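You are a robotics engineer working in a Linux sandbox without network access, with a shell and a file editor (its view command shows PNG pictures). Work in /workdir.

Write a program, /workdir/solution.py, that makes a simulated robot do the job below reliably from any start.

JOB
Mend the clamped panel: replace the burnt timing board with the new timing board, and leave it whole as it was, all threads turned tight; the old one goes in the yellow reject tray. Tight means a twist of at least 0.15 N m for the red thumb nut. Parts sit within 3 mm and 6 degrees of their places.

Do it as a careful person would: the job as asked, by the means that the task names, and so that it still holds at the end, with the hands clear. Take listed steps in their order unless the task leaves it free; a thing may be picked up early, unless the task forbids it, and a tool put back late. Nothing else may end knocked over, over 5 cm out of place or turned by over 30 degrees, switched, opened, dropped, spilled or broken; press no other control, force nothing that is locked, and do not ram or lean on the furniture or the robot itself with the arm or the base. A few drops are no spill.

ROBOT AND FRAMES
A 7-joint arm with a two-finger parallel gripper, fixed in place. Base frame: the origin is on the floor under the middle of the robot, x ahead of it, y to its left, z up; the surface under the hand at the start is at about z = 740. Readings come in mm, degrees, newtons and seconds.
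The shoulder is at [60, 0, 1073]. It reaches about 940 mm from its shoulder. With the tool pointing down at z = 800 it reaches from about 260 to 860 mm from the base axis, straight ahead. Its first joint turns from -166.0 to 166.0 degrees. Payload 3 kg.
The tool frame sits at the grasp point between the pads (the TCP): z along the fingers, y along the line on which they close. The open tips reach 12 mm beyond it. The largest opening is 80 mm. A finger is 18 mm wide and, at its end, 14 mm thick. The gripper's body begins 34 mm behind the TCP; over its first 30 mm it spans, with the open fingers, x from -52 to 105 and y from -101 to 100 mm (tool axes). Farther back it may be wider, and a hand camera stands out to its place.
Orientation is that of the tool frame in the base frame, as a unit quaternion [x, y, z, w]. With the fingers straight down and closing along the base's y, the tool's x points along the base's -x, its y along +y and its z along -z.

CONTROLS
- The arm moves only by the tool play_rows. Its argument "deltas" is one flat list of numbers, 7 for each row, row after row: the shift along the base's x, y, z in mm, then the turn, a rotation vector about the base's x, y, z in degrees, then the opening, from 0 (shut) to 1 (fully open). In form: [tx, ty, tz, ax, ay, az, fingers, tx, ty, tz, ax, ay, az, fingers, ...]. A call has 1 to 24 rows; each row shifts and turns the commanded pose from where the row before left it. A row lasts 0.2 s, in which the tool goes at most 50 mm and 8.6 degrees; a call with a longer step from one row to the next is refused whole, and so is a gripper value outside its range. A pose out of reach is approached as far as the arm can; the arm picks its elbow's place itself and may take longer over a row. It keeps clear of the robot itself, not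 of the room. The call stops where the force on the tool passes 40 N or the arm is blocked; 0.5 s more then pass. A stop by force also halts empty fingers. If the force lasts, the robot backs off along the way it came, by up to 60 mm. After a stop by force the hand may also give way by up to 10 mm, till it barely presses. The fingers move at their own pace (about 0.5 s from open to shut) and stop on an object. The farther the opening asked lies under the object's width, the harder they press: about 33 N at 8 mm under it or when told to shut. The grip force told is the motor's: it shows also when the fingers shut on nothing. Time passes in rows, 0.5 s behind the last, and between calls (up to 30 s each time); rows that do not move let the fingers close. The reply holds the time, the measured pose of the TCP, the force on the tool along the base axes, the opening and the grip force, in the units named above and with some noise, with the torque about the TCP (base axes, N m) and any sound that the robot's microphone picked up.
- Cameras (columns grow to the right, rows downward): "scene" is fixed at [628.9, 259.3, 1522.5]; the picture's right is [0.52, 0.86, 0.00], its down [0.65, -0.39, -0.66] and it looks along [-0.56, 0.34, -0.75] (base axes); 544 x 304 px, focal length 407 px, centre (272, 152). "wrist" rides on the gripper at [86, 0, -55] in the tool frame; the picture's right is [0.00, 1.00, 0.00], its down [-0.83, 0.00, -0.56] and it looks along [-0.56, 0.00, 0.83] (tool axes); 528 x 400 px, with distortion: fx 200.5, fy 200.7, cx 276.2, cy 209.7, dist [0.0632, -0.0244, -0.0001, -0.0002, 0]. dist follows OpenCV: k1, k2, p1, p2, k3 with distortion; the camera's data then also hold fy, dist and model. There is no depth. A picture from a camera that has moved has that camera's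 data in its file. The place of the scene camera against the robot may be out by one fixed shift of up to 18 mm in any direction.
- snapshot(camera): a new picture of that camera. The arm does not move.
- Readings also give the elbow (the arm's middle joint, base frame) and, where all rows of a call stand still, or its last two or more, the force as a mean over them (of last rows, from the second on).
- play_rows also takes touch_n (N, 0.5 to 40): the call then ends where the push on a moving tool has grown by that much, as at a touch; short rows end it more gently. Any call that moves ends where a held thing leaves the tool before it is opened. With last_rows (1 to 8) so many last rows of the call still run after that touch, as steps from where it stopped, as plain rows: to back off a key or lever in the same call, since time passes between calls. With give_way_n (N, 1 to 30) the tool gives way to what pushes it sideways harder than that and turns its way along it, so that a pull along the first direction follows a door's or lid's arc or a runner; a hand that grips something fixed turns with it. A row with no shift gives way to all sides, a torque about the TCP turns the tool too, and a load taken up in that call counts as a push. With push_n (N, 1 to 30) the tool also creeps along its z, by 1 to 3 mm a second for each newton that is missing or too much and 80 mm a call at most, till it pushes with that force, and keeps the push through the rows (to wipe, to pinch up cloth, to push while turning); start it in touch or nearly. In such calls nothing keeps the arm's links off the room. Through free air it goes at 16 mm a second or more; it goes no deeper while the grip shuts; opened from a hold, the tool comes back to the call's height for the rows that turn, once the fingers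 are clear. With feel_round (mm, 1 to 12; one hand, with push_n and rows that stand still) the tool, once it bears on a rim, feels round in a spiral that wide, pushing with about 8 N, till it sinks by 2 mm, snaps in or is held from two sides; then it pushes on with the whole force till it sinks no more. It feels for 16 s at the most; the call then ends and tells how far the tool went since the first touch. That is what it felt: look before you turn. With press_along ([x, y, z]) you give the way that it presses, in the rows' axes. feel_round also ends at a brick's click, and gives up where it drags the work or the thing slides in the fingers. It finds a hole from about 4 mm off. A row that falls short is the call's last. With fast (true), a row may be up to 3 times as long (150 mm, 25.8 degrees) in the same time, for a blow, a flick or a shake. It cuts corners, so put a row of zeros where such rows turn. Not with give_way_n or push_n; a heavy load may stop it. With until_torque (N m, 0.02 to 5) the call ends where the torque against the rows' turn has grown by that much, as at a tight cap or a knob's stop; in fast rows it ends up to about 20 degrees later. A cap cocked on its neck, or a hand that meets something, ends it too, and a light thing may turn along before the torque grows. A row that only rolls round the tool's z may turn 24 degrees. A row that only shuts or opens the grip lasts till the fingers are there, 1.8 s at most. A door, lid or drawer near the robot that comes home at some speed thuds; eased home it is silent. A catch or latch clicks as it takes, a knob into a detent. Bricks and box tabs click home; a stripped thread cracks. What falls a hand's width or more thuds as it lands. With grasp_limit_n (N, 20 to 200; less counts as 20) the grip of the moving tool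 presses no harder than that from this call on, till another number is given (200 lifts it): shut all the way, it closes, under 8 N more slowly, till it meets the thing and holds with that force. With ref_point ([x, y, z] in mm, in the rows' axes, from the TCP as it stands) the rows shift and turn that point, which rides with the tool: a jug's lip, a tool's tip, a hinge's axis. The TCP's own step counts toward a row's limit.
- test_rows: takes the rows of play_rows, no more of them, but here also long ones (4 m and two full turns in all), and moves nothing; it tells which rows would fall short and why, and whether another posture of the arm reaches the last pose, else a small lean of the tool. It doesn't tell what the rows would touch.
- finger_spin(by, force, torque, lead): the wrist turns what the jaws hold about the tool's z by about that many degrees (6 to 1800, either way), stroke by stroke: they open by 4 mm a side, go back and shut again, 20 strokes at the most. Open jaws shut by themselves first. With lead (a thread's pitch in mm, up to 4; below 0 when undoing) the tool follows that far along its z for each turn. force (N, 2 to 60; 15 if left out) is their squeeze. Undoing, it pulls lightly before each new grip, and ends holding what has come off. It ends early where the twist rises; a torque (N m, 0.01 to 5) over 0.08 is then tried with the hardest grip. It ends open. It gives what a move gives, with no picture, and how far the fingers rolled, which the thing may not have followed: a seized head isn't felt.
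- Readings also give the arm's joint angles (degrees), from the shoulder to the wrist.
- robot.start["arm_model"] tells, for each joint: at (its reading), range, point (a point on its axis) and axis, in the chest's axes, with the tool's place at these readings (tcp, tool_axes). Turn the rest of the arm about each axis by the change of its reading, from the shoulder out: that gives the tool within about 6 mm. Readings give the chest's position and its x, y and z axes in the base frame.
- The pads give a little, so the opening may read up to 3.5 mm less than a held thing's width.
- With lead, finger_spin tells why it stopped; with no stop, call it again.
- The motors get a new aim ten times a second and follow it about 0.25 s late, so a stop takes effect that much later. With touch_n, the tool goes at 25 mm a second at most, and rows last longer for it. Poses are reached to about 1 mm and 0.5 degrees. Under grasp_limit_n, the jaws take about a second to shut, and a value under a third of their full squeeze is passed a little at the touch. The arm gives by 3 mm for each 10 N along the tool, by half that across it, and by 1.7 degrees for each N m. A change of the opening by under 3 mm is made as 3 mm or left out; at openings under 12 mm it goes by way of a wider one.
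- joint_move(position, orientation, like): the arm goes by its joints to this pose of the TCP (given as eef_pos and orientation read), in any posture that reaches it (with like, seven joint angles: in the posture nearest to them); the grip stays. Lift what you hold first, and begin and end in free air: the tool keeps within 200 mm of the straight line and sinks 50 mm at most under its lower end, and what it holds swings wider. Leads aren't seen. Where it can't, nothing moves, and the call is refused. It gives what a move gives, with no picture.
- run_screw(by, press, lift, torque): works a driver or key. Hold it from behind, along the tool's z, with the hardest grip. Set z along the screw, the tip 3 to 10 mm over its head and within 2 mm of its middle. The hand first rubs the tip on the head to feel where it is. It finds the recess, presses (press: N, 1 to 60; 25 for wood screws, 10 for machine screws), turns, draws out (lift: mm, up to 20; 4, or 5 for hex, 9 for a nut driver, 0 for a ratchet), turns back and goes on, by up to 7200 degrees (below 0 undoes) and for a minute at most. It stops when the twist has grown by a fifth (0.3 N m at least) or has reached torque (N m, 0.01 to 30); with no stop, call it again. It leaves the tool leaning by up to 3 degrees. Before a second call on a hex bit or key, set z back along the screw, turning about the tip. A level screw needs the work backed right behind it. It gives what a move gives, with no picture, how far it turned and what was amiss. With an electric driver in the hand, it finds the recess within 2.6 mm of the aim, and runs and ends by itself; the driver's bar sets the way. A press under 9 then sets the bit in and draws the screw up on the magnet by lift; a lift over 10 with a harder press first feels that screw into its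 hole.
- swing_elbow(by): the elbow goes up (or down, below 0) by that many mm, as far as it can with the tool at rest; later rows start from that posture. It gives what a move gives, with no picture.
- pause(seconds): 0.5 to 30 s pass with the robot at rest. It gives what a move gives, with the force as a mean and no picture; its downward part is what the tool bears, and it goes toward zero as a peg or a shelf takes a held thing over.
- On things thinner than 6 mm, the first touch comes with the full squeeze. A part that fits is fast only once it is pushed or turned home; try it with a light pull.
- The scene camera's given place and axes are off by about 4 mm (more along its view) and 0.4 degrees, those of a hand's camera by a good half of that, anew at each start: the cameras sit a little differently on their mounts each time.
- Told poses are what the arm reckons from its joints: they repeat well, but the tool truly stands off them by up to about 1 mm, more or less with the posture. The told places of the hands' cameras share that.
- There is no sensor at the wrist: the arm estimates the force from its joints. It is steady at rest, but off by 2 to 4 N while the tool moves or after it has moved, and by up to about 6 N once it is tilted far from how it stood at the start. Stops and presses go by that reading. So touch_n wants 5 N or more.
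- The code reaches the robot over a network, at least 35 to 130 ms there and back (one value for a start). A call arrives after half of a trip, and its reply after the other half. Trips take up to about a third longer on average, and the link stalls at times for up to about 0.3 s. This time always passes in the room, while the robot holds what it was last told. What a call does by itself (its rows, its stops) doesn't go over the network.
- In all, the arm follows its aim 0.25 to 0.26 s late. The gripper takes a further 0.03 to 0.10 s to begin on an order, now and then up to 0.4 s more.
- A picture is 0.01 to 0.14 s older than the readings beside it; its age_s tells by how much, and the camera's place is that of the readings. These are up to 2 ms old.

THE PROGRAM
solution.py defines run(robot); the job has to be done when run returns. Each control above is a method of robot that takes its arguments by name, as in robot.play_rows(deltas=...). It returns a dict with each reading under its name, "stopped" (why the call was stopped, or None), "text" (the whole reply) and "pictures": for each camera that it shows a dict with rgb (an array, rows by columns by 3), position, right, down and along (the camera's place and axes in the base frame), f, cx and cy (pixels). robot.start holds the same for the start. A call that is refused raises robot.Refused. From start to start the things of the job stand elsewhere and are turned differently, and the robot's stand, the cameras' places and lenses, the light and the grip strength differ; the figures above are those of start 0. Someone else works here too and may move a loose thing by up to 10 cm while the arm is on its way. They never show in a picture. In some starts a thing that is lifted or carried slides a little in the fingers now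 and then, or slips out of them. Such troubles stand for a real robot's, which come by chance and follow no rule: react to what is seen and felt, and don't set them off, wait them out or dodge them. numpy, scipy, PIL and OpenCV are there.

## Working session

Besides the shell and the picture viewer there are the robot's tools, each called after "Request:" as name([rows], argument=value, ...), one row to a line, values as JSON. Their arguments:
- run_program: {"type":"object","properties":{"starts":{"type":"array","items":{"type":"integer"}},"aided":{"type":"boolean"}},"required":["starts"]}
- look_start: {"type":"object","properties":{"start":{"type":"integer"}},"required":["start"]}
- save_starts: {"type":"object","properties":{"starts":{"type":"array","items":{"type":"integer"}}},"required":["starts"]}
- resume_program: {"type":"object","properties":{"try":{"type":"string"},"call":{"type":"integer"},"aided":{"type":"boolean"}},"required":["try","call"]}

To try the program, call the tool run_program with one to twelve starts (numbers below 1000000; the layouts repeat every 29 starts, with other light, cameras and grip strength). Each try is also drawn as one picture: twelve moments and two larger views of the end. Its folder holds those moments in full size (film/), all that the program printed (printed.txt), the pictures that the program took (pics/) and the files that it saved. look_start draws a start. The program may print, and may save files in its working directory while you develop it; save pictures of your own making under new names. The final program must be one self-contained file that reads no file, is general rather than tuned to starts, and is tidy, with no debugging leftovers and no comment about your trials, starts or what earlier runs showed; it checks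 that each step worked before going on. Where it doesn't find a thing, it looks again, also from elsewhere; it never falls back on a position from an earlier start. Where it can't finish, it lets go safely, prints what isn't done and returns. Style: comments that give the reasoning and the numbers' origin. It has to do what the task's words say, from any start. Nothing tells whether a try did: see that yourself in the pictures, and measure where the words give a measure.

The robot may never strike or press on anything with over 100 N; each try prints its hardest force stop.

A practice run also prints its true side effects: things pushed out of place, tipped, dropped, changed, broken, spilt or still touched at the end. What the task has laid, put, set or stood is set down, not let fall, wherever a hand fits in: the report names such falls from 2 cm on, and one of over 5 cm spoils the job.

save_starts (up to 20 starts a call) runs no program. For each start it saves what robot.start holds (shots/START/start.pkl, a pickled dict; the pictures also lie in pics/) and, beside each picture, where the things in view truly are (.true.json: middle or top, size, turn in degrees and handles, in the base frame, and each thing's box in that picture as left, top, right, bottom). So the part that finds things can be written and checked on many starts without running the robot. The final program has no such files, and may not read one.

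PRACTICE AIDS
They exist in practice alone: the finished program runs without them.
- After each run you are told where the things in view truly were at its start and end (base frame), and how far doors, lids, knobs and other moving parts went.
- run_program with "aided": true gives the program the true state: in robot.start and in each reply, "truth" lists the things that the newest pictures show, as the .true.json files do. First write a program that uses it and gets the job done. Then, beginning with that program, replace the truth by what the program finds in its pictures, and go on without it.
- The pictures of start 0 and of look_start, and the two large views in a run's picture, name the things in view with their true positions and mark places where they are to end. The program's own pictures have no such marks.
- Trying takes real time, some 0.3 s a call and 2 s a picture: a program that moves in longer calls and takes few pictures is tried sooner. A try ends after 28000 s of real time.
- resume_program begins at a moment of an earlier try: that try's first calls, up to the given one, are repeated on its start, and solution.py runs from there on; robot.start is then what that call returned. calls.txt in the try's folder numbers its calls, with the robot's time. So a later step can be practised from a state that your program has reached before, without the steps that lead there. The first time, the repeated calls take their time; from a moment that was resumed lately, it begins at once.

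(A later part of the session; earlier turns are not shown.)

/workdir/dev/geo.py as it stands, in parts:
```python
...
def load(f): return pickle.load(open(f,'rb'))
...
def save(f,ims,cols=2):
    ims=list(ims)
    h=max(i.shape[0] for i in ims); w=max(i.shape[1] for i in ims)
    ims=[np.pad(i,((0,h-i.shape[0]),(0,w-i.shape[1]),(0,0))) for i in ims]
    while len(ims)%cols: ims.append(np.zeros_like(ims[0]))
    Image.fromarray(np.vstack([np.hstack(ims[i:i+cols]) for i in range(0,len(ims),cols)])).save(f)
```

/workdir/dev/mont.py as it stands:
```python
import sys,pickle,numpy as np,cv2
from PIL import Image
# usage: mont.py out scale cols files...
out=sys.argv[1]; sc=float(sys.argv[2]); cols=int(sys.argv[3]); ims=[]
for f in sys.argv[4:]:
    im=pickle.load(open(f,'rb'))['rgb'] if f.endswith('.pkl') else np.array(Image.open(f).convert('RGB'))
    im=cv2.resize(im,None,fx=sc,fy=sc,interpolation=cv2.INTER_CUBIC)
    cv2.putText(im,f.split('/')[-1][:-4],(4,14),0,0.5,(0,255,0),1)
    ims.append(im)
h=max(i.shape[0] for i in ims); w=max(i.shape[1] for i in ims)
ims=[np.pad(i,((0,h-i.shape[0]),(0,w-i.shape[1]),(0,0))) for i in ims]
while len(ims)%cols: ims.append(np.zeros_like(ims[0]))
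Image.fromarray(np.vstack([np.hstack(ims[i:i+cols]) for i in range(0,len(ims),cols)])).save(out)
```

```bash
cd /workdir; python dev/mont.py pics/m.png 1.0 3 runs/003_start0/a.pkl runs/003_start0/b.pkl runs/003_start0/c.pkl runs/003_start0/nb.pkl runs/003_start0/s0.pkl runs/003_start0/s3.pkl; cat shots/0/pics/000_wrist.json; cat runs/012_start0/pics/490_wrist.json; for i in 1 2 3 4 5 6 7 8 9 10; do echo "--- e$i"; cat dev/e$i.py; done | head -300
```

```text
{"position": [38.7, 361.2, 1118.4], "right": [0.0004, 1.0, -0.0017], "down": [0.8272, 0.0006, 0.5618], "along": [0.5618, -0.0016, -0.8272], "f": 200.5, "cx": 276.2, "cy": 209.7, "fy": 200.7, "dist": [0.0632, -0.0244, -0.0001, -0.0002, 0], "model": "radial", "age_s": 0.097}{"position": [196.8, 573.4, 873.9], "right": [-0.0016, -0.9999, 0.0111], "down": [-0.822, 0.0076, 0.5695], "along": [-0.5696, -0.0081, -0.8219], "f": 200.5, "cx": 276.2, "cy": 209.7, "fy": 200.7, "dist": [0.0632, -0.0244, -0.0001, -0.0002, 0], "model": "radial", "age_s": 0.095}--- e1
def run(robot):
    a=Arm(robot)
    print(robot.start.get('truth'))
    a.move([80,500,1000],Rdown(180)); a.log('m1'); print(a.last['text']); print(a.last.keys(), a.last['pictures'].keys())
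    a.move([80,540,950],Rdown(270)); a.log('m2')
    a.snap('a')
    a.move([80,600,860],Rdown(270)); a.log('m3')
    a.snap('b')
    a.move([80,560,830],Rdown(270)); a.log('m3')
    a.snap('c')
    a.move([80,600,950],Rdown(270)); a.log('m3')
    for i,(x,y,z) in enumerate([(40,700,950),(160,700,950),(280,700,950),(280,680,860),(160,680,880),(40,680,880)]):
        a.move([x,y,z],Rdown(270,20)); a.log('s%d'%i)
        a.snap('s%d'%i)
    a.move([200,560,950],Rdown(270)); 
    a.move([318,480,830],Rdown(270)); a.log('nb'); a.snap('nb')
    a.move([318,520,790],Rdown(270)); a.log('nb'); a.snap('nb2')
    a.move([318,520,900],Rdown(270)); 
--- e2
def tr(a,names=('red thumb nut',)):
    for t in a.last.get('truth') or []:
        if t['name'] in names: print('    ',t['name'],t['centre'],t['yaw'],t['tilt'],t['size'],t['foot_top_z'])
def run(robot):
    a=Arm(robot)
    a.move([33,600,900],Rdown(330),g=36/80); a.log('m1')
    a.move([33,613,830],Rdown(330)); a.log('m1')
    a.move([33,613,805],Rdown(330),step=10,touch_n=8); a.log('m2')
    a.snap('a')
    for i in range(3):
        a.last=robot.finger_spin(by=-360,force=30,lead=-1.0); a.log('spin'); print(a.last['text'])
        d=a.snap('sp%d'%i); a.last['truth']=d['truth']; tr(a)
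--- e3
def run(robot):
    a=Arm(robot)
    a.move([33,600,900],Rdown(315),g=34/80); a.log('m1')
    a.move([33,613,830]); a.log('m1')
    a.move([33,613,805],step=10); a.log('m2')
    for i in range(60):
        a.grip(0)
        a.rows([[0,0,1/16,0,0,22.5,0]]*4); a.log('turned %d'%i)
        if i>=7:
            z=a.p[2]
            a.rows([[0,0,1.5,0,0,0,0]]*2+[[0]*7]*2); a.log('  pull')
            if a.p[2]-z>2.2: break
            a.rows([[0,0,-3,0,0,0,0]])
        if i%4==3: a.snap('sp%d'%i); a.tr('nut')
        a.rows([[0,0,0,0,0,0,34/80]]+[[0,0,0,0,0,-22.5,34/80]]*4)
    a.snap('free'); a.tr('nut')
    a.move(a.cp+[0,0,20],step=5,touch_n=8); a.log('lift')
    a.snap('lift'); a.tr('nut')
--- e4
def run(robot):
    a=Arm(robot); a.g=0
    a.move([33,560,850],Rdown(270)); a.snap('stud1')
    a.move([100,400,850],Rdown(270)); 
    a.move([100,400,775]); a.snap('n1'); a.tr('nut')
    a.move([100,400,750],step=5,touch_n=6); a.log('down'); a.grip(40); a.move(a.cp+[0,0,60]); a.snap('n1b'); a.tr('nut')
    a.move([100,500,850])
    undo(a,127,613)
    a.move([100,455,850],Rdown(270)); 
    a.move([100,455,775]); a.snap('n2'); a.tr('nut')
    a.move([100,455,745],step=5,touch_n=6); a.log('down'); a.grip(44); a.move(a.cp+[0,0,90]); a.snap('n2b'); a.tr('nut')
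    a.move([80,620,850]); a.snap('c0'); a.tr('cover')
    a.move([80,601,830]); a.move([80,601,804],step=10); a.snap('c1'); a.grip(0); a.log('grip cover')
    a.move([80,601,840],step=5,touch_n=10); a.log('lift'); a.snap('c2'); a.tr('cover')
    a.move([-10,440,850]); a.move([-10,440,790]);  a.move([-10,440,750],step=5,touch_n=6); a.log('down'); a.snap('c3'); a.tr('cover')
    a.grip(44); a.move(a.cp+[0,0,80]); a.snap('c4'); a.tr('cover')
    a.move([80,600,850],g=1); a.snap('u0'); a.tr('link','burnt')
    a.move([80,630,810]); a.snap('u1')
    a.move([50,600,805]); a.snap('u2')
    a.move([50,573,830],Rdown(180)); a.move([80,573,810]); a.snap('u3')
    a.move([80,573,850]); a.move([80,573,850],Rdown(270));a.move([80,573,850],Rdown(360)); a.move([80,573,810]); a.snap('u4')
    a.move([80,573,850]); a.move([80,573,850],Rdown(270));
--- e5
def run(robot):
    a=Arm(robot)
    for i,x in enumerate((50,110)):
        a.move([x,573,830],Rdown(180),g=39/80); a.snap('l%da'%i)
        a.move([x,573,790.5],step=10,touch_n=8); a.log('at link'); a.snap('l%db'%i)
        a.grip(0); a.log('grip'); a.snap('l%dc'%i)
        for k in range(8):
            a.rows([[0,0,.5,0,0,0,0]]*3+[[0]*7]*2); a.log(' pull')
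        a.move([x,573,820],step=10); a.snap('l%dd'%i); a.tr('link','burnt')
        P=[160,400+55*i]
        a.move(P+[820]); a.move(P+[770]); a.move(P+[745],step=5,touch_n=6); a.log('down'); a.grip(39); a.snap('l%de'%i); a.move(P+[820]); a.snap('l%df'%i); a.tr('link')
    a.move([80,600,850],Rdown(270),g=1)
    a.move([80,630,810]); a.snap('u1'); a.move([80,630,850]);a.move([80,600,850],Rdown(180)); a.move([100,600,810]); a.snap('u2')
    a.move([80,600,850],g=0)
    for nm,(x,y) in dict(panel=(80,650),strip=(80,550),board=(90,595),chip=(69,608),socket=(110,585),stud=(127,613)).items():
        a.move([x,y+(6 if nm=='stud' else 0),825]); a.move([x,y+(6 if nm=='stud' else 0),750],step=2,touch_n=6); a.log(nm); a.move(a.cp+[0,0,4]); a.move([x,y,825])
--- e6
def run(robot):
    a=Arm(robot); a.g=0
    a.move([110,585,830],Rdown(270),g=38/80); a.snap('b0')
    a.move([110,585,795]); a.move([110,585,780],step=2,touch_n=8); a.log('touch'); a.move(a.cp+[0,0,0.4]); a.log('up'); a.snap('b1')
    a.grip(0); a.log('grip'); a.snap('b2'); a.tr('burnt')
    a.move(a.cp+[0,0,10],step=2,touch_n=10); a.log('lift'); a.snap('b3'); a.tr('burnt')
    a.move(a.cp+[0,0,28],step=4,touch_n=10); a.log('lift'); a.snap('b4'); a.tr('burnt')
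    a.move([338,620,825],Rdown(360)); a.snap('b5'); a.tr('burnt')
    a.move([338,663,770]); a.move([338,663,745],step=3,touch_n=8); a.log('tray'); a.grip(40); a.move(a.cp+[0,0,70]); a.snap('b6'); a.tr('burnt')
    a.move([318,466,830],Rdown(258),g=62/80); a.snap('n0')
    a.move([318,466,766.5],step=10,touch_n=8); a.log('at new'); a.snap('n1'); a.grip(0); a.log('grip'); a.snap('n2'); a.tr('new','rest')
    a.move([318,466,825],step=10); a.snap('n3'); a.tr('new','rest')
    a.move([80,630,825],Rdown(270)); a.snap('n4'); a.tr('new')
    a.move([80,603,813]); a.snap('n5'); a.tr('new')
--- e7
def run(robot):
    a=Arm(robot)
    a.go([318,466,830],Rdown(348),g=62/80); a.snap('n0')
    a.go([318,466,766.5],step=10); a.grip(0); a.log('grip'); a.snap('n2'); a.tr('new')
    a.move([318,466,825],step=10); 
    a.go([50,603,825],Rdown(360)); a.snap('n4'); a.tr('new')
    a.go([80,602.5,812]); a.snap('n5'); a.tr('new')
    a.move([80,602.5,775],step=2,touch_n=8); a.log('down'); a.snap('n6'); a.tr('new')
    if a.p[2]>800:
        a.rows([[0]*7]*4,push_n=8,feel_round=3); a.log('feel'); print(a.last['text']); a.sync()
        a.move(a.cp-[0,0,30],step=2,touch_n=8); a.log('down'); a.snap('n6b'); a.tr('new')
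    if a.p[2]>800: return
    a.grip(58); a.log('open'); a.move(a.cp+[0,0,30]); a.snap('n7'); a.tr('new')
    a.move([80,600,820],g=0); a.go([80,608,795]); a.move([80,608,775],step=2,touch_n=15); a.log('press'); a.move([80,608,830]); a.snap('n8'); a.tr('new')
    for i,x in enumerate((50,110)):
        P=[160,400.5+55*i]
        a.go(P+[820],g=39/80); a.go(P+[755.5],step=10); a.grip(0); a.log('grip'); a.move(P+[820]); a.snap('l%da'%i)
        a.move([x,572.5,820]); a.go([x,572.5,795]); a.snap('l%db'%i); a.tr('link')
        for k in range(10):
            a.rows([[0,0,-.5,0,0,0,0]]*3+[[0]*7]*2); a.log(' push')
            if 'click' in a.last['text']: break
        a.snap('l%dc'%i); a.tr('link')
        a.move(a.p)
        a.grip(39); a.log('open'); a.move([x,573,820]); a.snap('l%dd'%i); a.tr('link')
--- e8
def run(robot):
    a=Arm(robot)
    a.move([80,600,840])
    for ax in range(6):
        out=[]; p0=a.p; R0=a.R
        for sgn in (1,-1):
            for k in range(12):
                r=[0]*6+[a.g]; r[ax]=0.2*sgn if ax<3 else 0.1*sgn
                a.rows([r]); e=np.r_[a.p-p0,Rot.from_matrix(a.R@R0.T).as_rotvec(degrees=True)]; out.append(e)
        out=np.array(out); print(ax,np.round(out[:,ax],1).tolist(),'others',np.round(np.abs(np.delete(out,ax,1)).max(0),1))
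    out=[]
    for k in range(8):
        a.rows([[0]*6+[a.g]]); out.append(a.p.tolist())
    print(out)
--- e9
def run(robot):
    a=Arm(robot)
    a.go([-10,470,820],Rdown(270),g=40/80); a.snap('c0'); a.go([-10,500,800]); a.snap('c0b');a.go([-10,438,820])
    a.go([-10,438,770],step=10); a.snap('c1'); a.grip(0); a.log('grip'); a.snap('c2'); a.tr('cover')
    a.move([-10,438,840]); a.snap('c3'); a.tr('cover')
    a.move([80,600,840]); a.go([80,600,834]); a.snap('c4'); a.tr('cover')
    a.move([80,600,795],step=2,touch_n=8); a.log('down'); a.snap('c5'); a.tr('cover')
    if a.p[2]>808:
        a.rows([[0]*7]*4,push_n=8,feel_round=3); a.log('feel'); print(a.last['text'][-300:]); a.sync()
        a.move(a.cp-[0,0,30],step=2,touch_n=8); a.log('down'); a.snap('c6'); a.tr('cover')
    if a.p[2]>808: return
    a.grip(40); a.move([80,600,850]); a.snap('c7'); a.tr('cover')
    a.go([100,455,800],g=36/80); a.go([100,455,754],step=10); a.grip(0); a.log('grip'); a.snap('k0')
    a.move([100,455,830]); a.move([127,613,830],Rdown(405)); a.go([127,613,818]); a.snap('k1'); a.tr('nut')
    a.move([127,613,800],step=2,touch_n=6); a.log('down'); a.snap('k2'); a.tr('nut')
    if a.p[2]>812:
        a.rows([[0]*7]*4,push_n=8,feel_round=3); a.log('feel'); print(a.last['text'][-300:]); a.sync()
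    a.move(a.cp-[0,0,1.5])
    for i in range(30):
        a.rows([[0]*7]+[[0,0,-.05,0,0,-22.5,0]]*4,until_torque=0.3); a.log('turned %d'%i)
        if i%4==0 or a.last['stopped']: a.snap('k3'); a.tr('nut')
        if a.last['stopped']: print(a.last['text'][-400:]); break
        a.rows([[0,0,0,0,0,0,34/80]]+[[0,0,0,0,0,22.5,34/80]]*4)
    for i in range(3):
        a.rows([[0,0,0,0,0,-3,0]]*2+[[0]*7]*2); a.log('more'); a.snap('k3'); a.tr('nut')
--- e10
def run(robot):
    a=Arm(robot); a.g=0
    def tq():
        T=[]
        for k in range(6):
            a.rows([[0]*7]); T.append(a.last['wrist_torque'][2])
        return np.round(np.mean(T),2),np.round(np.std(T),2)
    a.rows([[0,0,1.5,0,0,0,34/80]]); a.rows([[0,0,0,0,0,20,34/80]]*4); 
    a.grip(0); print('rest',tq())
    for i in range(14):
        a.rows([[0,0,0,0,0,-3,0]]*2); a.log('x'); h=[x for x in a.last['text'].split('\n') if 'heard' in x]; t=tq(); a.snap('k3'); print(i,t,h,[(x['yaw'],x['centre'][2]) for x in a.truth if 'nut' in x['name'] and x['centre'][1]>600])
```

View /workdir/pics/m.png

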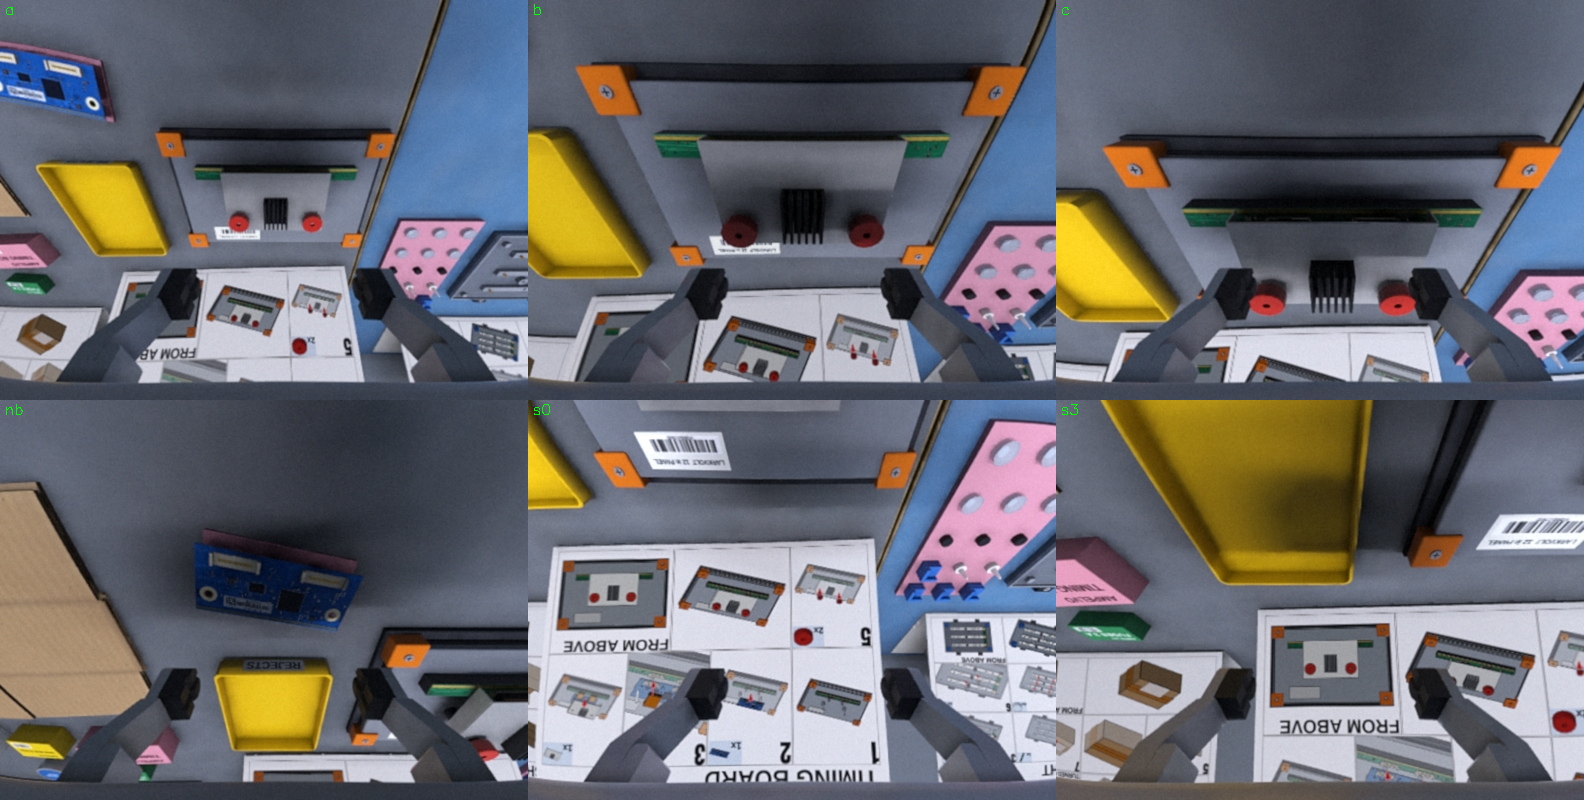

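```bash
cd /workdir; python dev/mont.py pics/m.png 1.0 3 runs/006_start0/{stud1,n1,n2b,c2,c4,u0,u1,u3,u4}.pkl
```

```text
(no output)
```

View /workdir/pics/m.png

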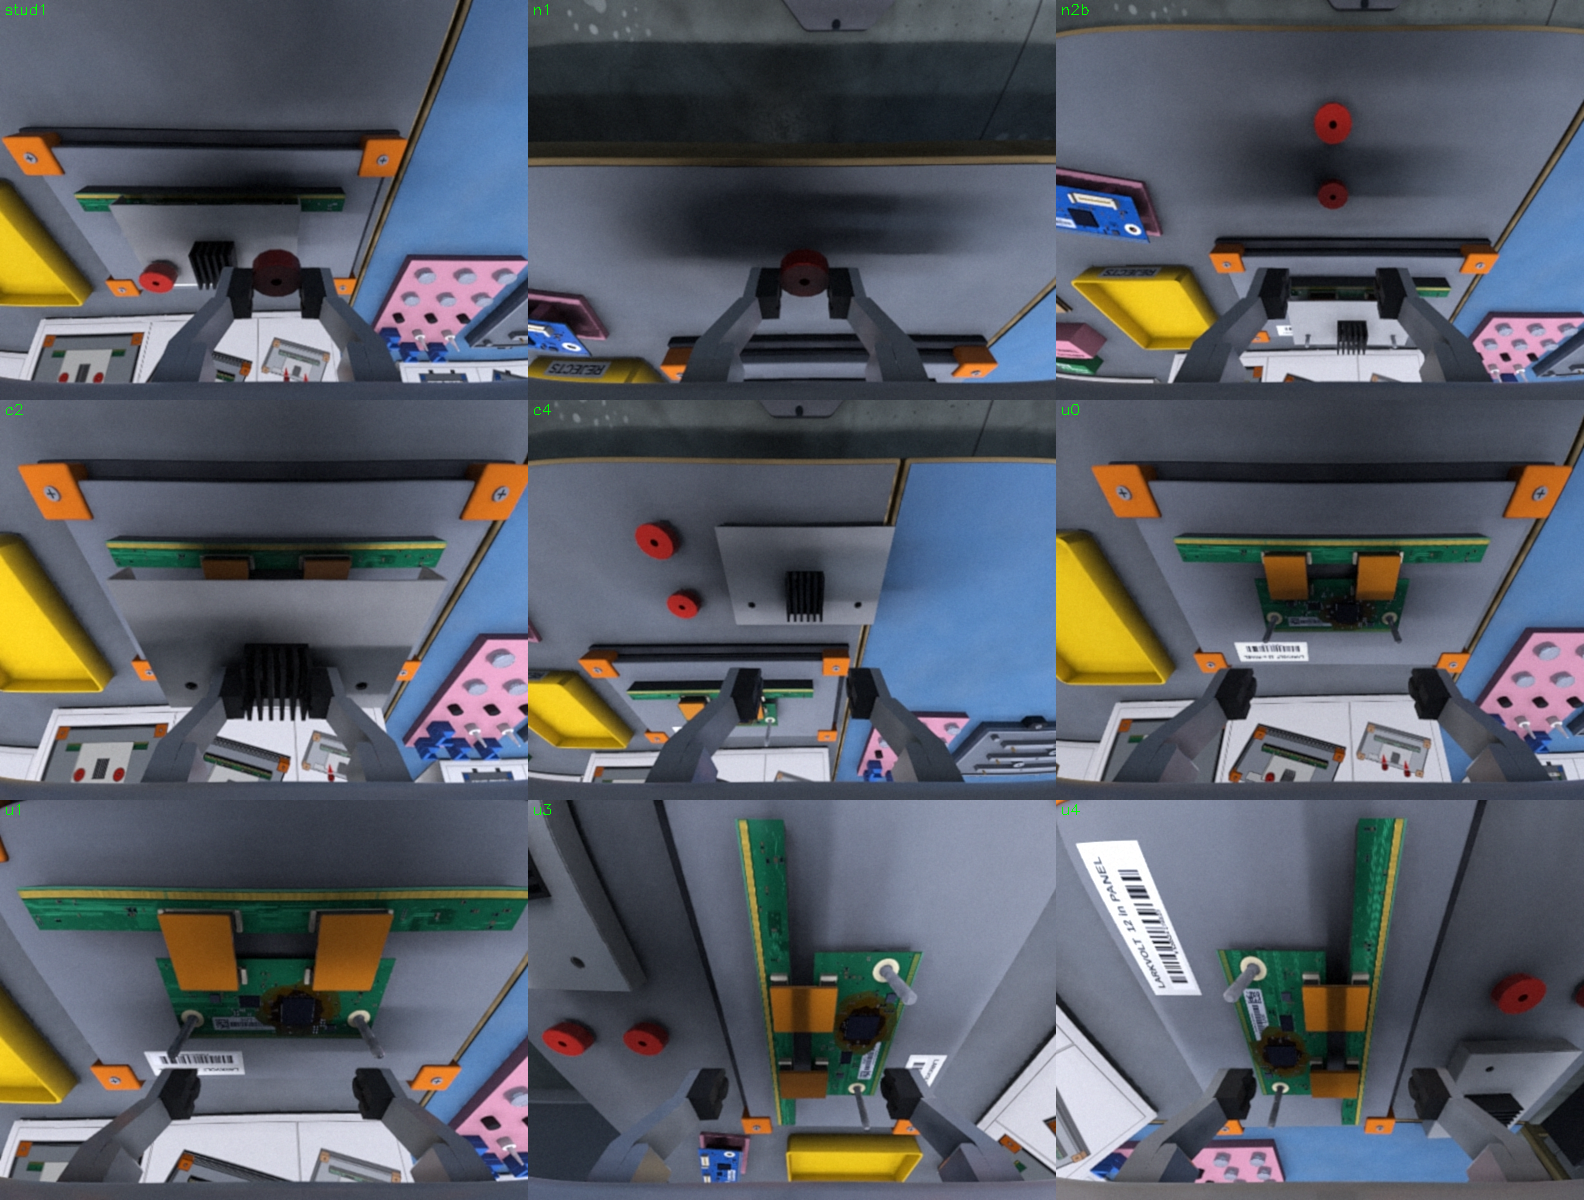

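```bash
cd /workdir; python - <<'E'
import json,pickle,numpy as np
for s in range(20):
    T={}
    for cam in('scene','wrist'):
        for t in json.load(open(f'shots/{s}/pics/000_{cam}.true.json'))['things']:
            T.setdefault(t['name'],{})[str(t.get('centre',t.get('top')))]=t
    st=pickle.load(open(f'shots/{s}/start.pkl','rb'))
    out=[]
    for n in('shield cover','red thumb nut','new timing board','yellow reject tray'):
        for t in T.get(n,{}).values(): out.append(f"{n[:5]} {t.get('centre',t.get('top'))} {t['size']} {t['yaw']}")
    print(s,st['eef_pos'],' | '.join(out).replace('.0',''), [k for k in T if k not in('shield cover','red thumb nut','new timing board','yellow reject tray','board rest')])
E
python dev/mont.py pics/m.png 0.58 5 $(for i in $(seq 0 19); do echo shots/$i/pics/000_scene.png; done)
```

```text
0 [124.1, 361.0, 1063.9] shiel [80, 591, 789] [128, 85, 32] 0 | red t [33, 613, 797] [26, 26, 14] 0 | red t [127, 613, 797] [26, 26, 14] 0 | new t [318, 466, 761] [112, 50, 5] -12 | yello [320, 633, 744] [106, 150] -180 []
1 [366.3, 279.9, 1089.6] shiel [439, 468, 789] [128, 85, 32] -45 | red t [421, 516, 797] [26, 26, 14] -45 | red t [488, 450, 797] [26, 26, 14] -45 | new t [563, 180, 761] [112, 50, 5] -70 | yello [639, 327, 744] [106, 150] 135 | yello [639, 327, 751] [115, 160, 22] -45 ['amber cable link']
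2 [438.6, 92.9, 1037.0] shiel [546, 503, 789] [128, 85, 32] -45 | red t [528, 552, 797] [26, 26, 14] -45 | red t [594, 485, 797] [26, 26, 14] -45 | new t [647, 212, 761] [112, 50, 5] -13 | yello [745, 363, 744] [106, 150] 135 ['amber cable link', 'small brown carton left bottom flap']
3 [-115.4, 497.4, 1038.0] shiel [180, 591, 789] [128, 85, 32] 0 | red t [133, 613, 797] [26, 26, 14] 0 | red t [227, 613, 797] [26, 26, 14] 0 | new t [364, 433, 761] [112, 50, 5] 0 | yello [420, 633, 744] [106, 150] -180 ['amber cable link', 'clear lens', 'push rivet']
4 [340.2, 345.6, 1098.7] shiel [30, 591, 789] [128, 85, 32] 0 | red t [-17, 613, 797] [26, 26, 14] 0 | red t [77, 613, 797] [26, 26, 14] 0 | new t [175, 417, 761] [112, 50, 5] -18 | yello [270, 633, 744] [106, 150] -180 ['amber cable link', 'small brown carton left bottom flap', 'small brown carton front bottom flap', 'small brown carton left wall', 'small brown carton']
5 [116.6, 543.5, 1086.2] shiel [404, 432, 789] [128, 85, 32] -45 | red t [386, 481, 797] [26, 26, 14] -45 | red t [453, 414, 797] [26, 26, 14] -45 | new t [361, 222, 761] [112, 50, 5] -41 | yello [603, 292, 744] [106, 150] 135 ['clear lens', 'push rivet', 'pink parts mat']
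6 [-138.5, 364.0, 1110.7] shiel [80, 691, 789] [128, 85, 32] 0 | red t [33, 713, 797] [26, 26, 14] 0 | red t [127, 713, 797] [26, 26, 14] 0 | new t [330, 550, 761] [112, 50, 5] -6 | yello [320, 733, 744] [106, 150] 180 []
7 [105.0, 380.8, 1045.4] shiel [30, 641, 789] [128, 85, 32] 0 | red t [-17, 663, 797] [26, 26, 14] 0 | red t [77, 663, 797] [26, 26, 14] 0 | new t [271, 522, 761] [112, 50, 5] 31 | yello [270, 683, 744] [106, 150] 180 []
8 [217.8, 322.8, 1008.3] shiel [30, 641, 789] [128, 85, 32] 0 | red t [-17, 663, 797] [26, 26, 14] 0 | red t [77, 663, 797] [26, 26, 14] 0 | new t [299, 550, 761] [112, 50, 5] 2 | yello [270, 683, 744] [106, 150] 180 | yello [270, 683, 751] [115, 160, 22] 0 ['amber cable link', 'small brown carton left bottom flap', 'small brown carton front bottom flap', 'small brown carton left wall']
9 [-50.5, 482.3, 1092.6] shiel [130, 691, 789] [128, 85, 32] 0 | red t [83, 713, 797] [26, 26, 14] 0 | red t [177, 713, 797] [26, 26, 14] 0 | new t [399, 568, 761] [112, 50, 5] 20 | yello [370, 733, 744] [106, 150] 180 ['clear lens']
10 [188.2, 459.0, 1010.1] shiel [130, 691, 789] [128, 85, 32] 0 | red t [83, 713, 797] [26, 26, 14] 0 | red t [177, 713, 797] [26, 26, 14] 0 | new t [339, 569, 761] [112, 50, 5] -14 | yello [370, 733, 744] [106, 150] 180 | yello [370, 733, 751] [115, 160, 22] 0 ['amber cable link']
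11 [-68.0, 372.2, 1060.6] shiel [80, 691, 789] [128, 85, 32] 0 | red t [33, 713, 797] [26, 26, 14] 0 | red t [127, 713, 797] [26, 26, 14] 0 | new t [363, 584, 761] [112, 50, 5] 5 | yello [320, 733, 744] [106, 150] -180 ['amber cable link']
12 [-6.0, 416.7, 1078.6] shiel [80, 641, 789] [128, 85, 32] 0 | red t [33, 663, 797] [26, 26, 14] 0 | red t [127, 663, 797] [26, 26, 14] 0 | new t [250, 462, 761] [112, 50, 5] -9 | yello [320, 683, 744] [106, 150] 180 ['amber cable link']
13 [-252.2, 336.0, 1051.9] shiel [30, 691, 789] [128, 85, 32] 0 | red t [-17, 713, 797] [26, 26, 14] 0 | red t [77, 713, 797] [26, 26, 14] 0 | new t [214, 527, 761] [112, 50, 5] 27 | yello [270, 733, 744] [106, 150] 180 ['amber cable link']
14 [368.6, 421.2, 1057.9] shiel [180, 641, 789] [128, 85, 32] 0 | red t [133, 663, 797] [26, 26, 14] 0 | red t [227, 663, 797] [26, 26, 14] 0 | new t [452, 547, 761] [112, 50, 5] -12 | yello [420, 683, 744] [106, 150] -180 | yello [420, 683, 751] [115, 160, 22] 0 ['small brown carton left bottom flap', 'small brown carton left wall', 'small brown carton front bottom flap']
15 [276.8, 436.1, 1020.4] shiel [180, 641, 789] [128, 85, 32] 0 | red t [133, 663, 797] [26, 26, 14] 0 | red t [227, 663, 797] [26, 26, 14] 0 | new t [357, 476, 761] [112, 50, 5] 19 | yello [420, 683, 744] [106, 150] 180 | yello [420, 683, 751] [115, 160, 22] 0 ['small brown carton left bottom flap']
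16 [-2.1, 470.5, 1063.0] shiel [30, 691, 789] [128, 85, 32] 0 | red t [-17, 713, 797] [26, 26, 14] 0 | red t [77, 713, 797] [26, 26, 14] 0 | new t [159, 538, 761] [112, 50, 5] -10 | yello [270, 733, 744] [106, 150] -180 []
17 [368.8, 421.2, 1020.6] shiel [30, 641, 789] [128, 85, 32] 0 | red t [-17, 663, 797] [26, 26, 14] 0 | red t [77, 663, 797] [26, 26, 14] 0 | new t [247, 530, 761] [112, 50, 5] 24 | yello [270, 683, 744] [106, 150] -180 | yello [270, 683, 751] [115, 160, 22] 0 ['amber cable link', 'small brown carton left bottom flap', 'small brown carton front bottom flap', 'small brown carton left wall', 'small brown carton', 'small brown carton left top flap', 'small brown carton front top flap', 'small brown carton back bottom flap', 'small brown carton back wall']
18 [374.1, 131.0, 1023.9] shiel [510, 538, 789] [128, 85, 32] -45 | red t [492, 587, 797] [26, 26, 14] -45 | red t [559, 520, 797] [26, 26, 14] -45 | new t [626, 285, 761] [112, 50, 5] -56 | yello [709, 398, 744] [106, 150] 135 ['amber cable link', 'small brown carton left bottom flap']
19 [353.9, 135.9, 1098.8] shiel [180, 591, 789] [128, 85, 32] 0 | red t [133, 613, 797] [26, 26, 14] 0 | red t [227, 613, 797] [26, 26, 14] 0 | new t [426, 457, 761] [112, 50, 5] -6 | yello [420, 633, 744] [106, 150] -180 ['amber cable link']
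```

View /workdir/pics/m.png

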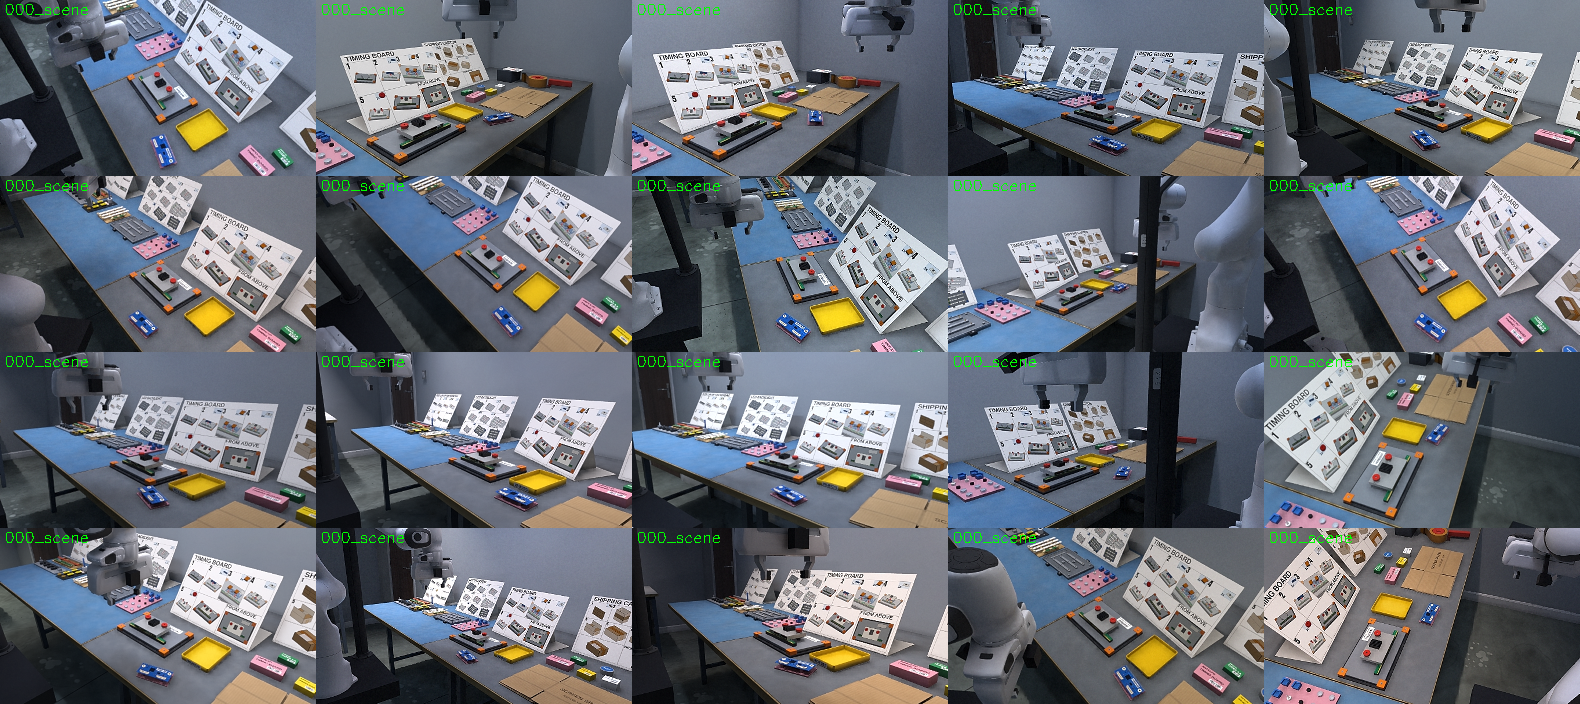

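```bash
cd /workdir; python dev/mont.py pics/m.png 0.6 5 $(for i in $(seq 0 19); do echo shots/$i/pics/000_wrist.png; done); for i in 1 2 3 4; do cat shots/$i/pics/000_wrist.json | cut -c150-; echo; done; python - <<'E'
import pickle
st=pickle.load(open('/workdir/shots/1/start.pkl','rb'))
print(st.keys()); print(st['arm_model']); print(st['pictures']['scene'].keys())
E
```

```text
.5, "cx": 276.2, "cy": 209.7, "fy": 200.7, "dist": [0.0632, -0.0244, -0.0001, -0.0002, 0], "model": "radial", "age_s": 0.053}

, "cx": 276.2, "cy": 209.7, "fy": 200.7, "dist": [0.0632, -0.0244, -0.0001, -0.0002, 0], "model": "radial", "age_s": 0.043}

0.5, "cx": 276.2, "cy": 209.7, "fy": 200.7, "dist": [0.0632, -0.0244, -0.0001, -0.0002, 0], "model": "radial", "age_s": 0.022}

.5, "cx": 276.2, "cy": 209.7, "fy": 200.7, "dist": [0.0632, -0.0244, -0.0001, -0.0002, 0], "model": "radial", "age_s": 0.104}

dict_keys(['stopped', 'text', 'time', 'eef_pos', 'orientation', 'ft_force', 'wrist_torque', 'grip_width', 'finger_force', 'joint angles', 'elbow', 'chest position', 'chest axes', 'pictures', 'arm_model'])
{'at': [41.53, -24.03, 0.82, 140.68, 0.37, 63.37, 42.1], 'range': [[-164.0, 164.0], [-99.0, 99.0], [-164.0, 164.0], [6.0, 174.0], [-164.0, 164.0], [-33.0, 179.0], [-209.0, 119.0]], 'point': [[60.0, 0.0, 0.0], [60.0, 0.0, 0.0], [-36.3, -85.3, 288.6], [19.3, -34.5, 322.2], [301.0, 220.9, 223.7], [301.0, 220.9, 223.7], [366.3, 279.8, 116.6]], 'axis': [[0.0, 0.0, 1.0], [-0.663, 0.7487, 0.0], [-0.3048, -0.2699, 0.9134], [-0.6726, 0.7399, -0.0058], [0.6631, 0.5992, -0.4486], [-0.6705, 0.7419, -0.0001], [-0.0002, -0.0003, -1.0]], 'slides': [False, False, False, False, False, False, False], 'tcp': [366.3, 279.8, 16.6], 'tool_axes': [[-1.0, -0.0001, 0.0002], [-0.0001, 1.0, -0.0003], [-0.0002, -0.0003, -1.0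]]}
dict_keys(['position', 'right', 'down', 'along', 'f', 'cx', 'cy', 'age_s', 'rgb'])
```

View /workdir/pics/m.png

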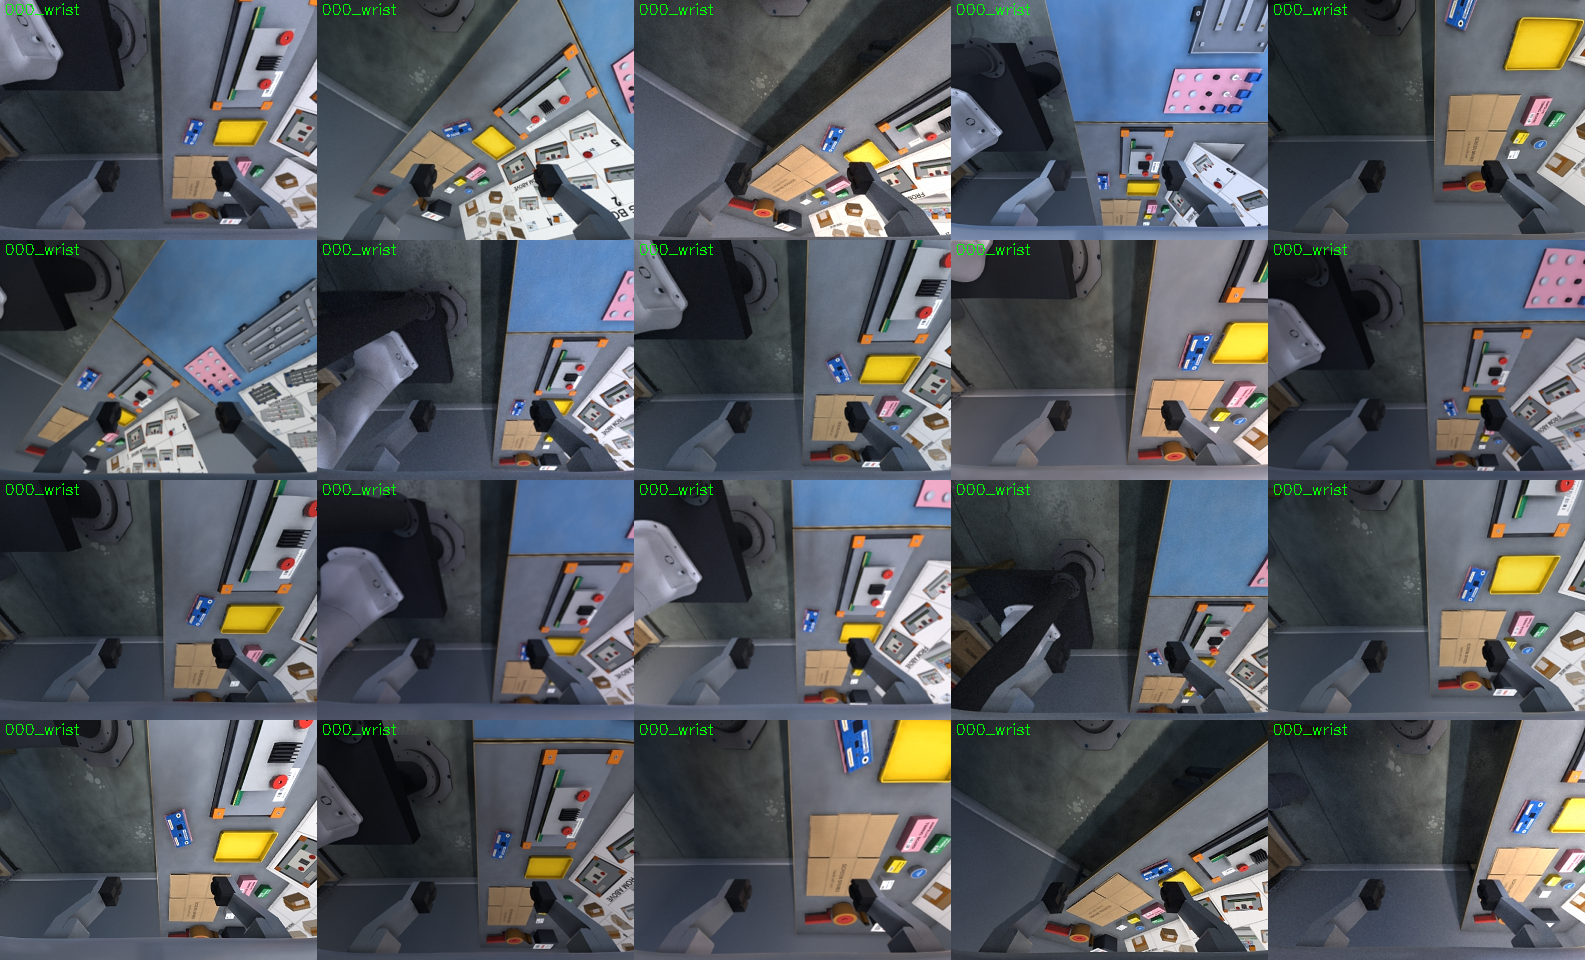

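```bash
cd /workdir; cat > dev/crop.py <<'E'
import sys,pickle,numpy as np,cv2
from PIL import Image
# usage: crop.py out scale cols file:x0,y0,x1,y1 ...
out=sys.argv[1]; sc=float(sys.argv[2]); cols=int(sys.argv[3]); ims=[]
for a in sys.argv[4:]:
    f,b=a.split(':'); x0,y0,x1,y1=map(int,b.split(','))
    im=pickle.load(open(f,'rb'))['rgb'] if f.endswith('.pkl') else np.array(Image.open(f).convert('RGB'))
    im=(255*(im[y0:y1,x0:x1]/255.)**0.7).astype(np.uint8)
    im=cv2.resize(im,None,fx=sc,fy=sc,interpolation=cv2.INTER_CUBIC)
    cv2.putText(im,f.split('/')[-1][:-4],(4,14),0,0.5,(0,255,0),1)
    ims.append(im)
h=max(i.shape[0] for i in ims); w=max(i.shape[1] for i in ims)
ims=[np.pad(i,((0,h-i.shape[0]),(0,w-i.shape[1]),(0,0))) for i in ims]
while len(ims)%cols: ims.append(np.zeros_like(ims[0]))
Image.fromarray(np.vstack([np.hstack(ims[i:i+cols]) for i in range(0,len(ims),cols)])).save(out)
E
python dev/mont.py pics/m.png 0.75 4 runs/007_start0/{l0a,l0c,l0d,l0f,u1}.pkl runs/008_start0/{b0,b2,b4,b6}.pkl runs/010_start0/{n0,n2,n4,n5,n6,n7,l0a}.pkl
```

```text
(no output)
```

View /workdir/pics/m.png

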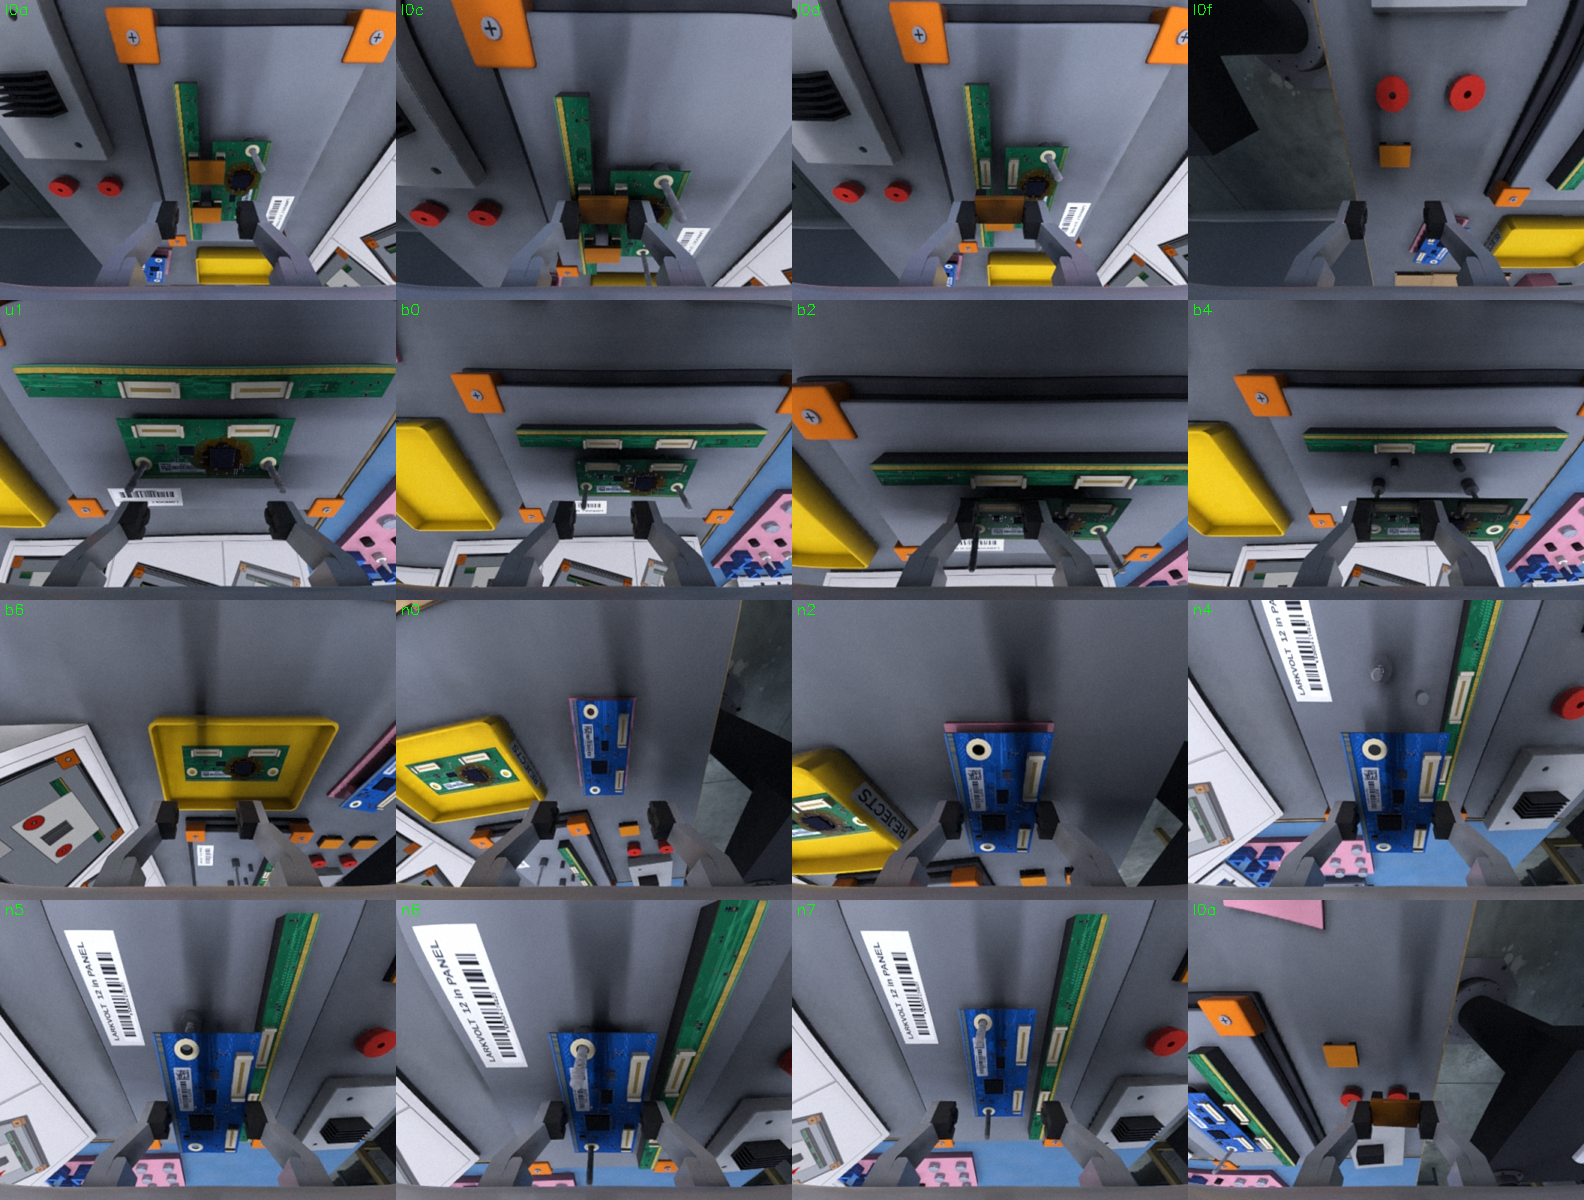

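```bash
cd /workdir; python dev/crop.py pics/m.png 3.6 4 runs/007_start0/l0c.pkl:80,0,190,100 runs/003_start0/b.pkl:40,45,150,135 runs/003_start0/b.pkl:130,200,240,290 runs/007_start0/l0c.pkl:220,225,330,325 runs/007_start0/l0f.pkl:230,90,340,230 runs/010_start0/l0a.pkl:170,170,330,320 runs/012_start0/c4.pkl:170,230,290,330 runs/012_start0/k1.pkl:220,230,330,340 runs/007_start0/u1.pkl:140,80,270,250 runs/010_start0/n5.pkl:200,150,330,260 runs/012_start0/c0b.pkl:150,80,280,220
```

```text
(no output)
```

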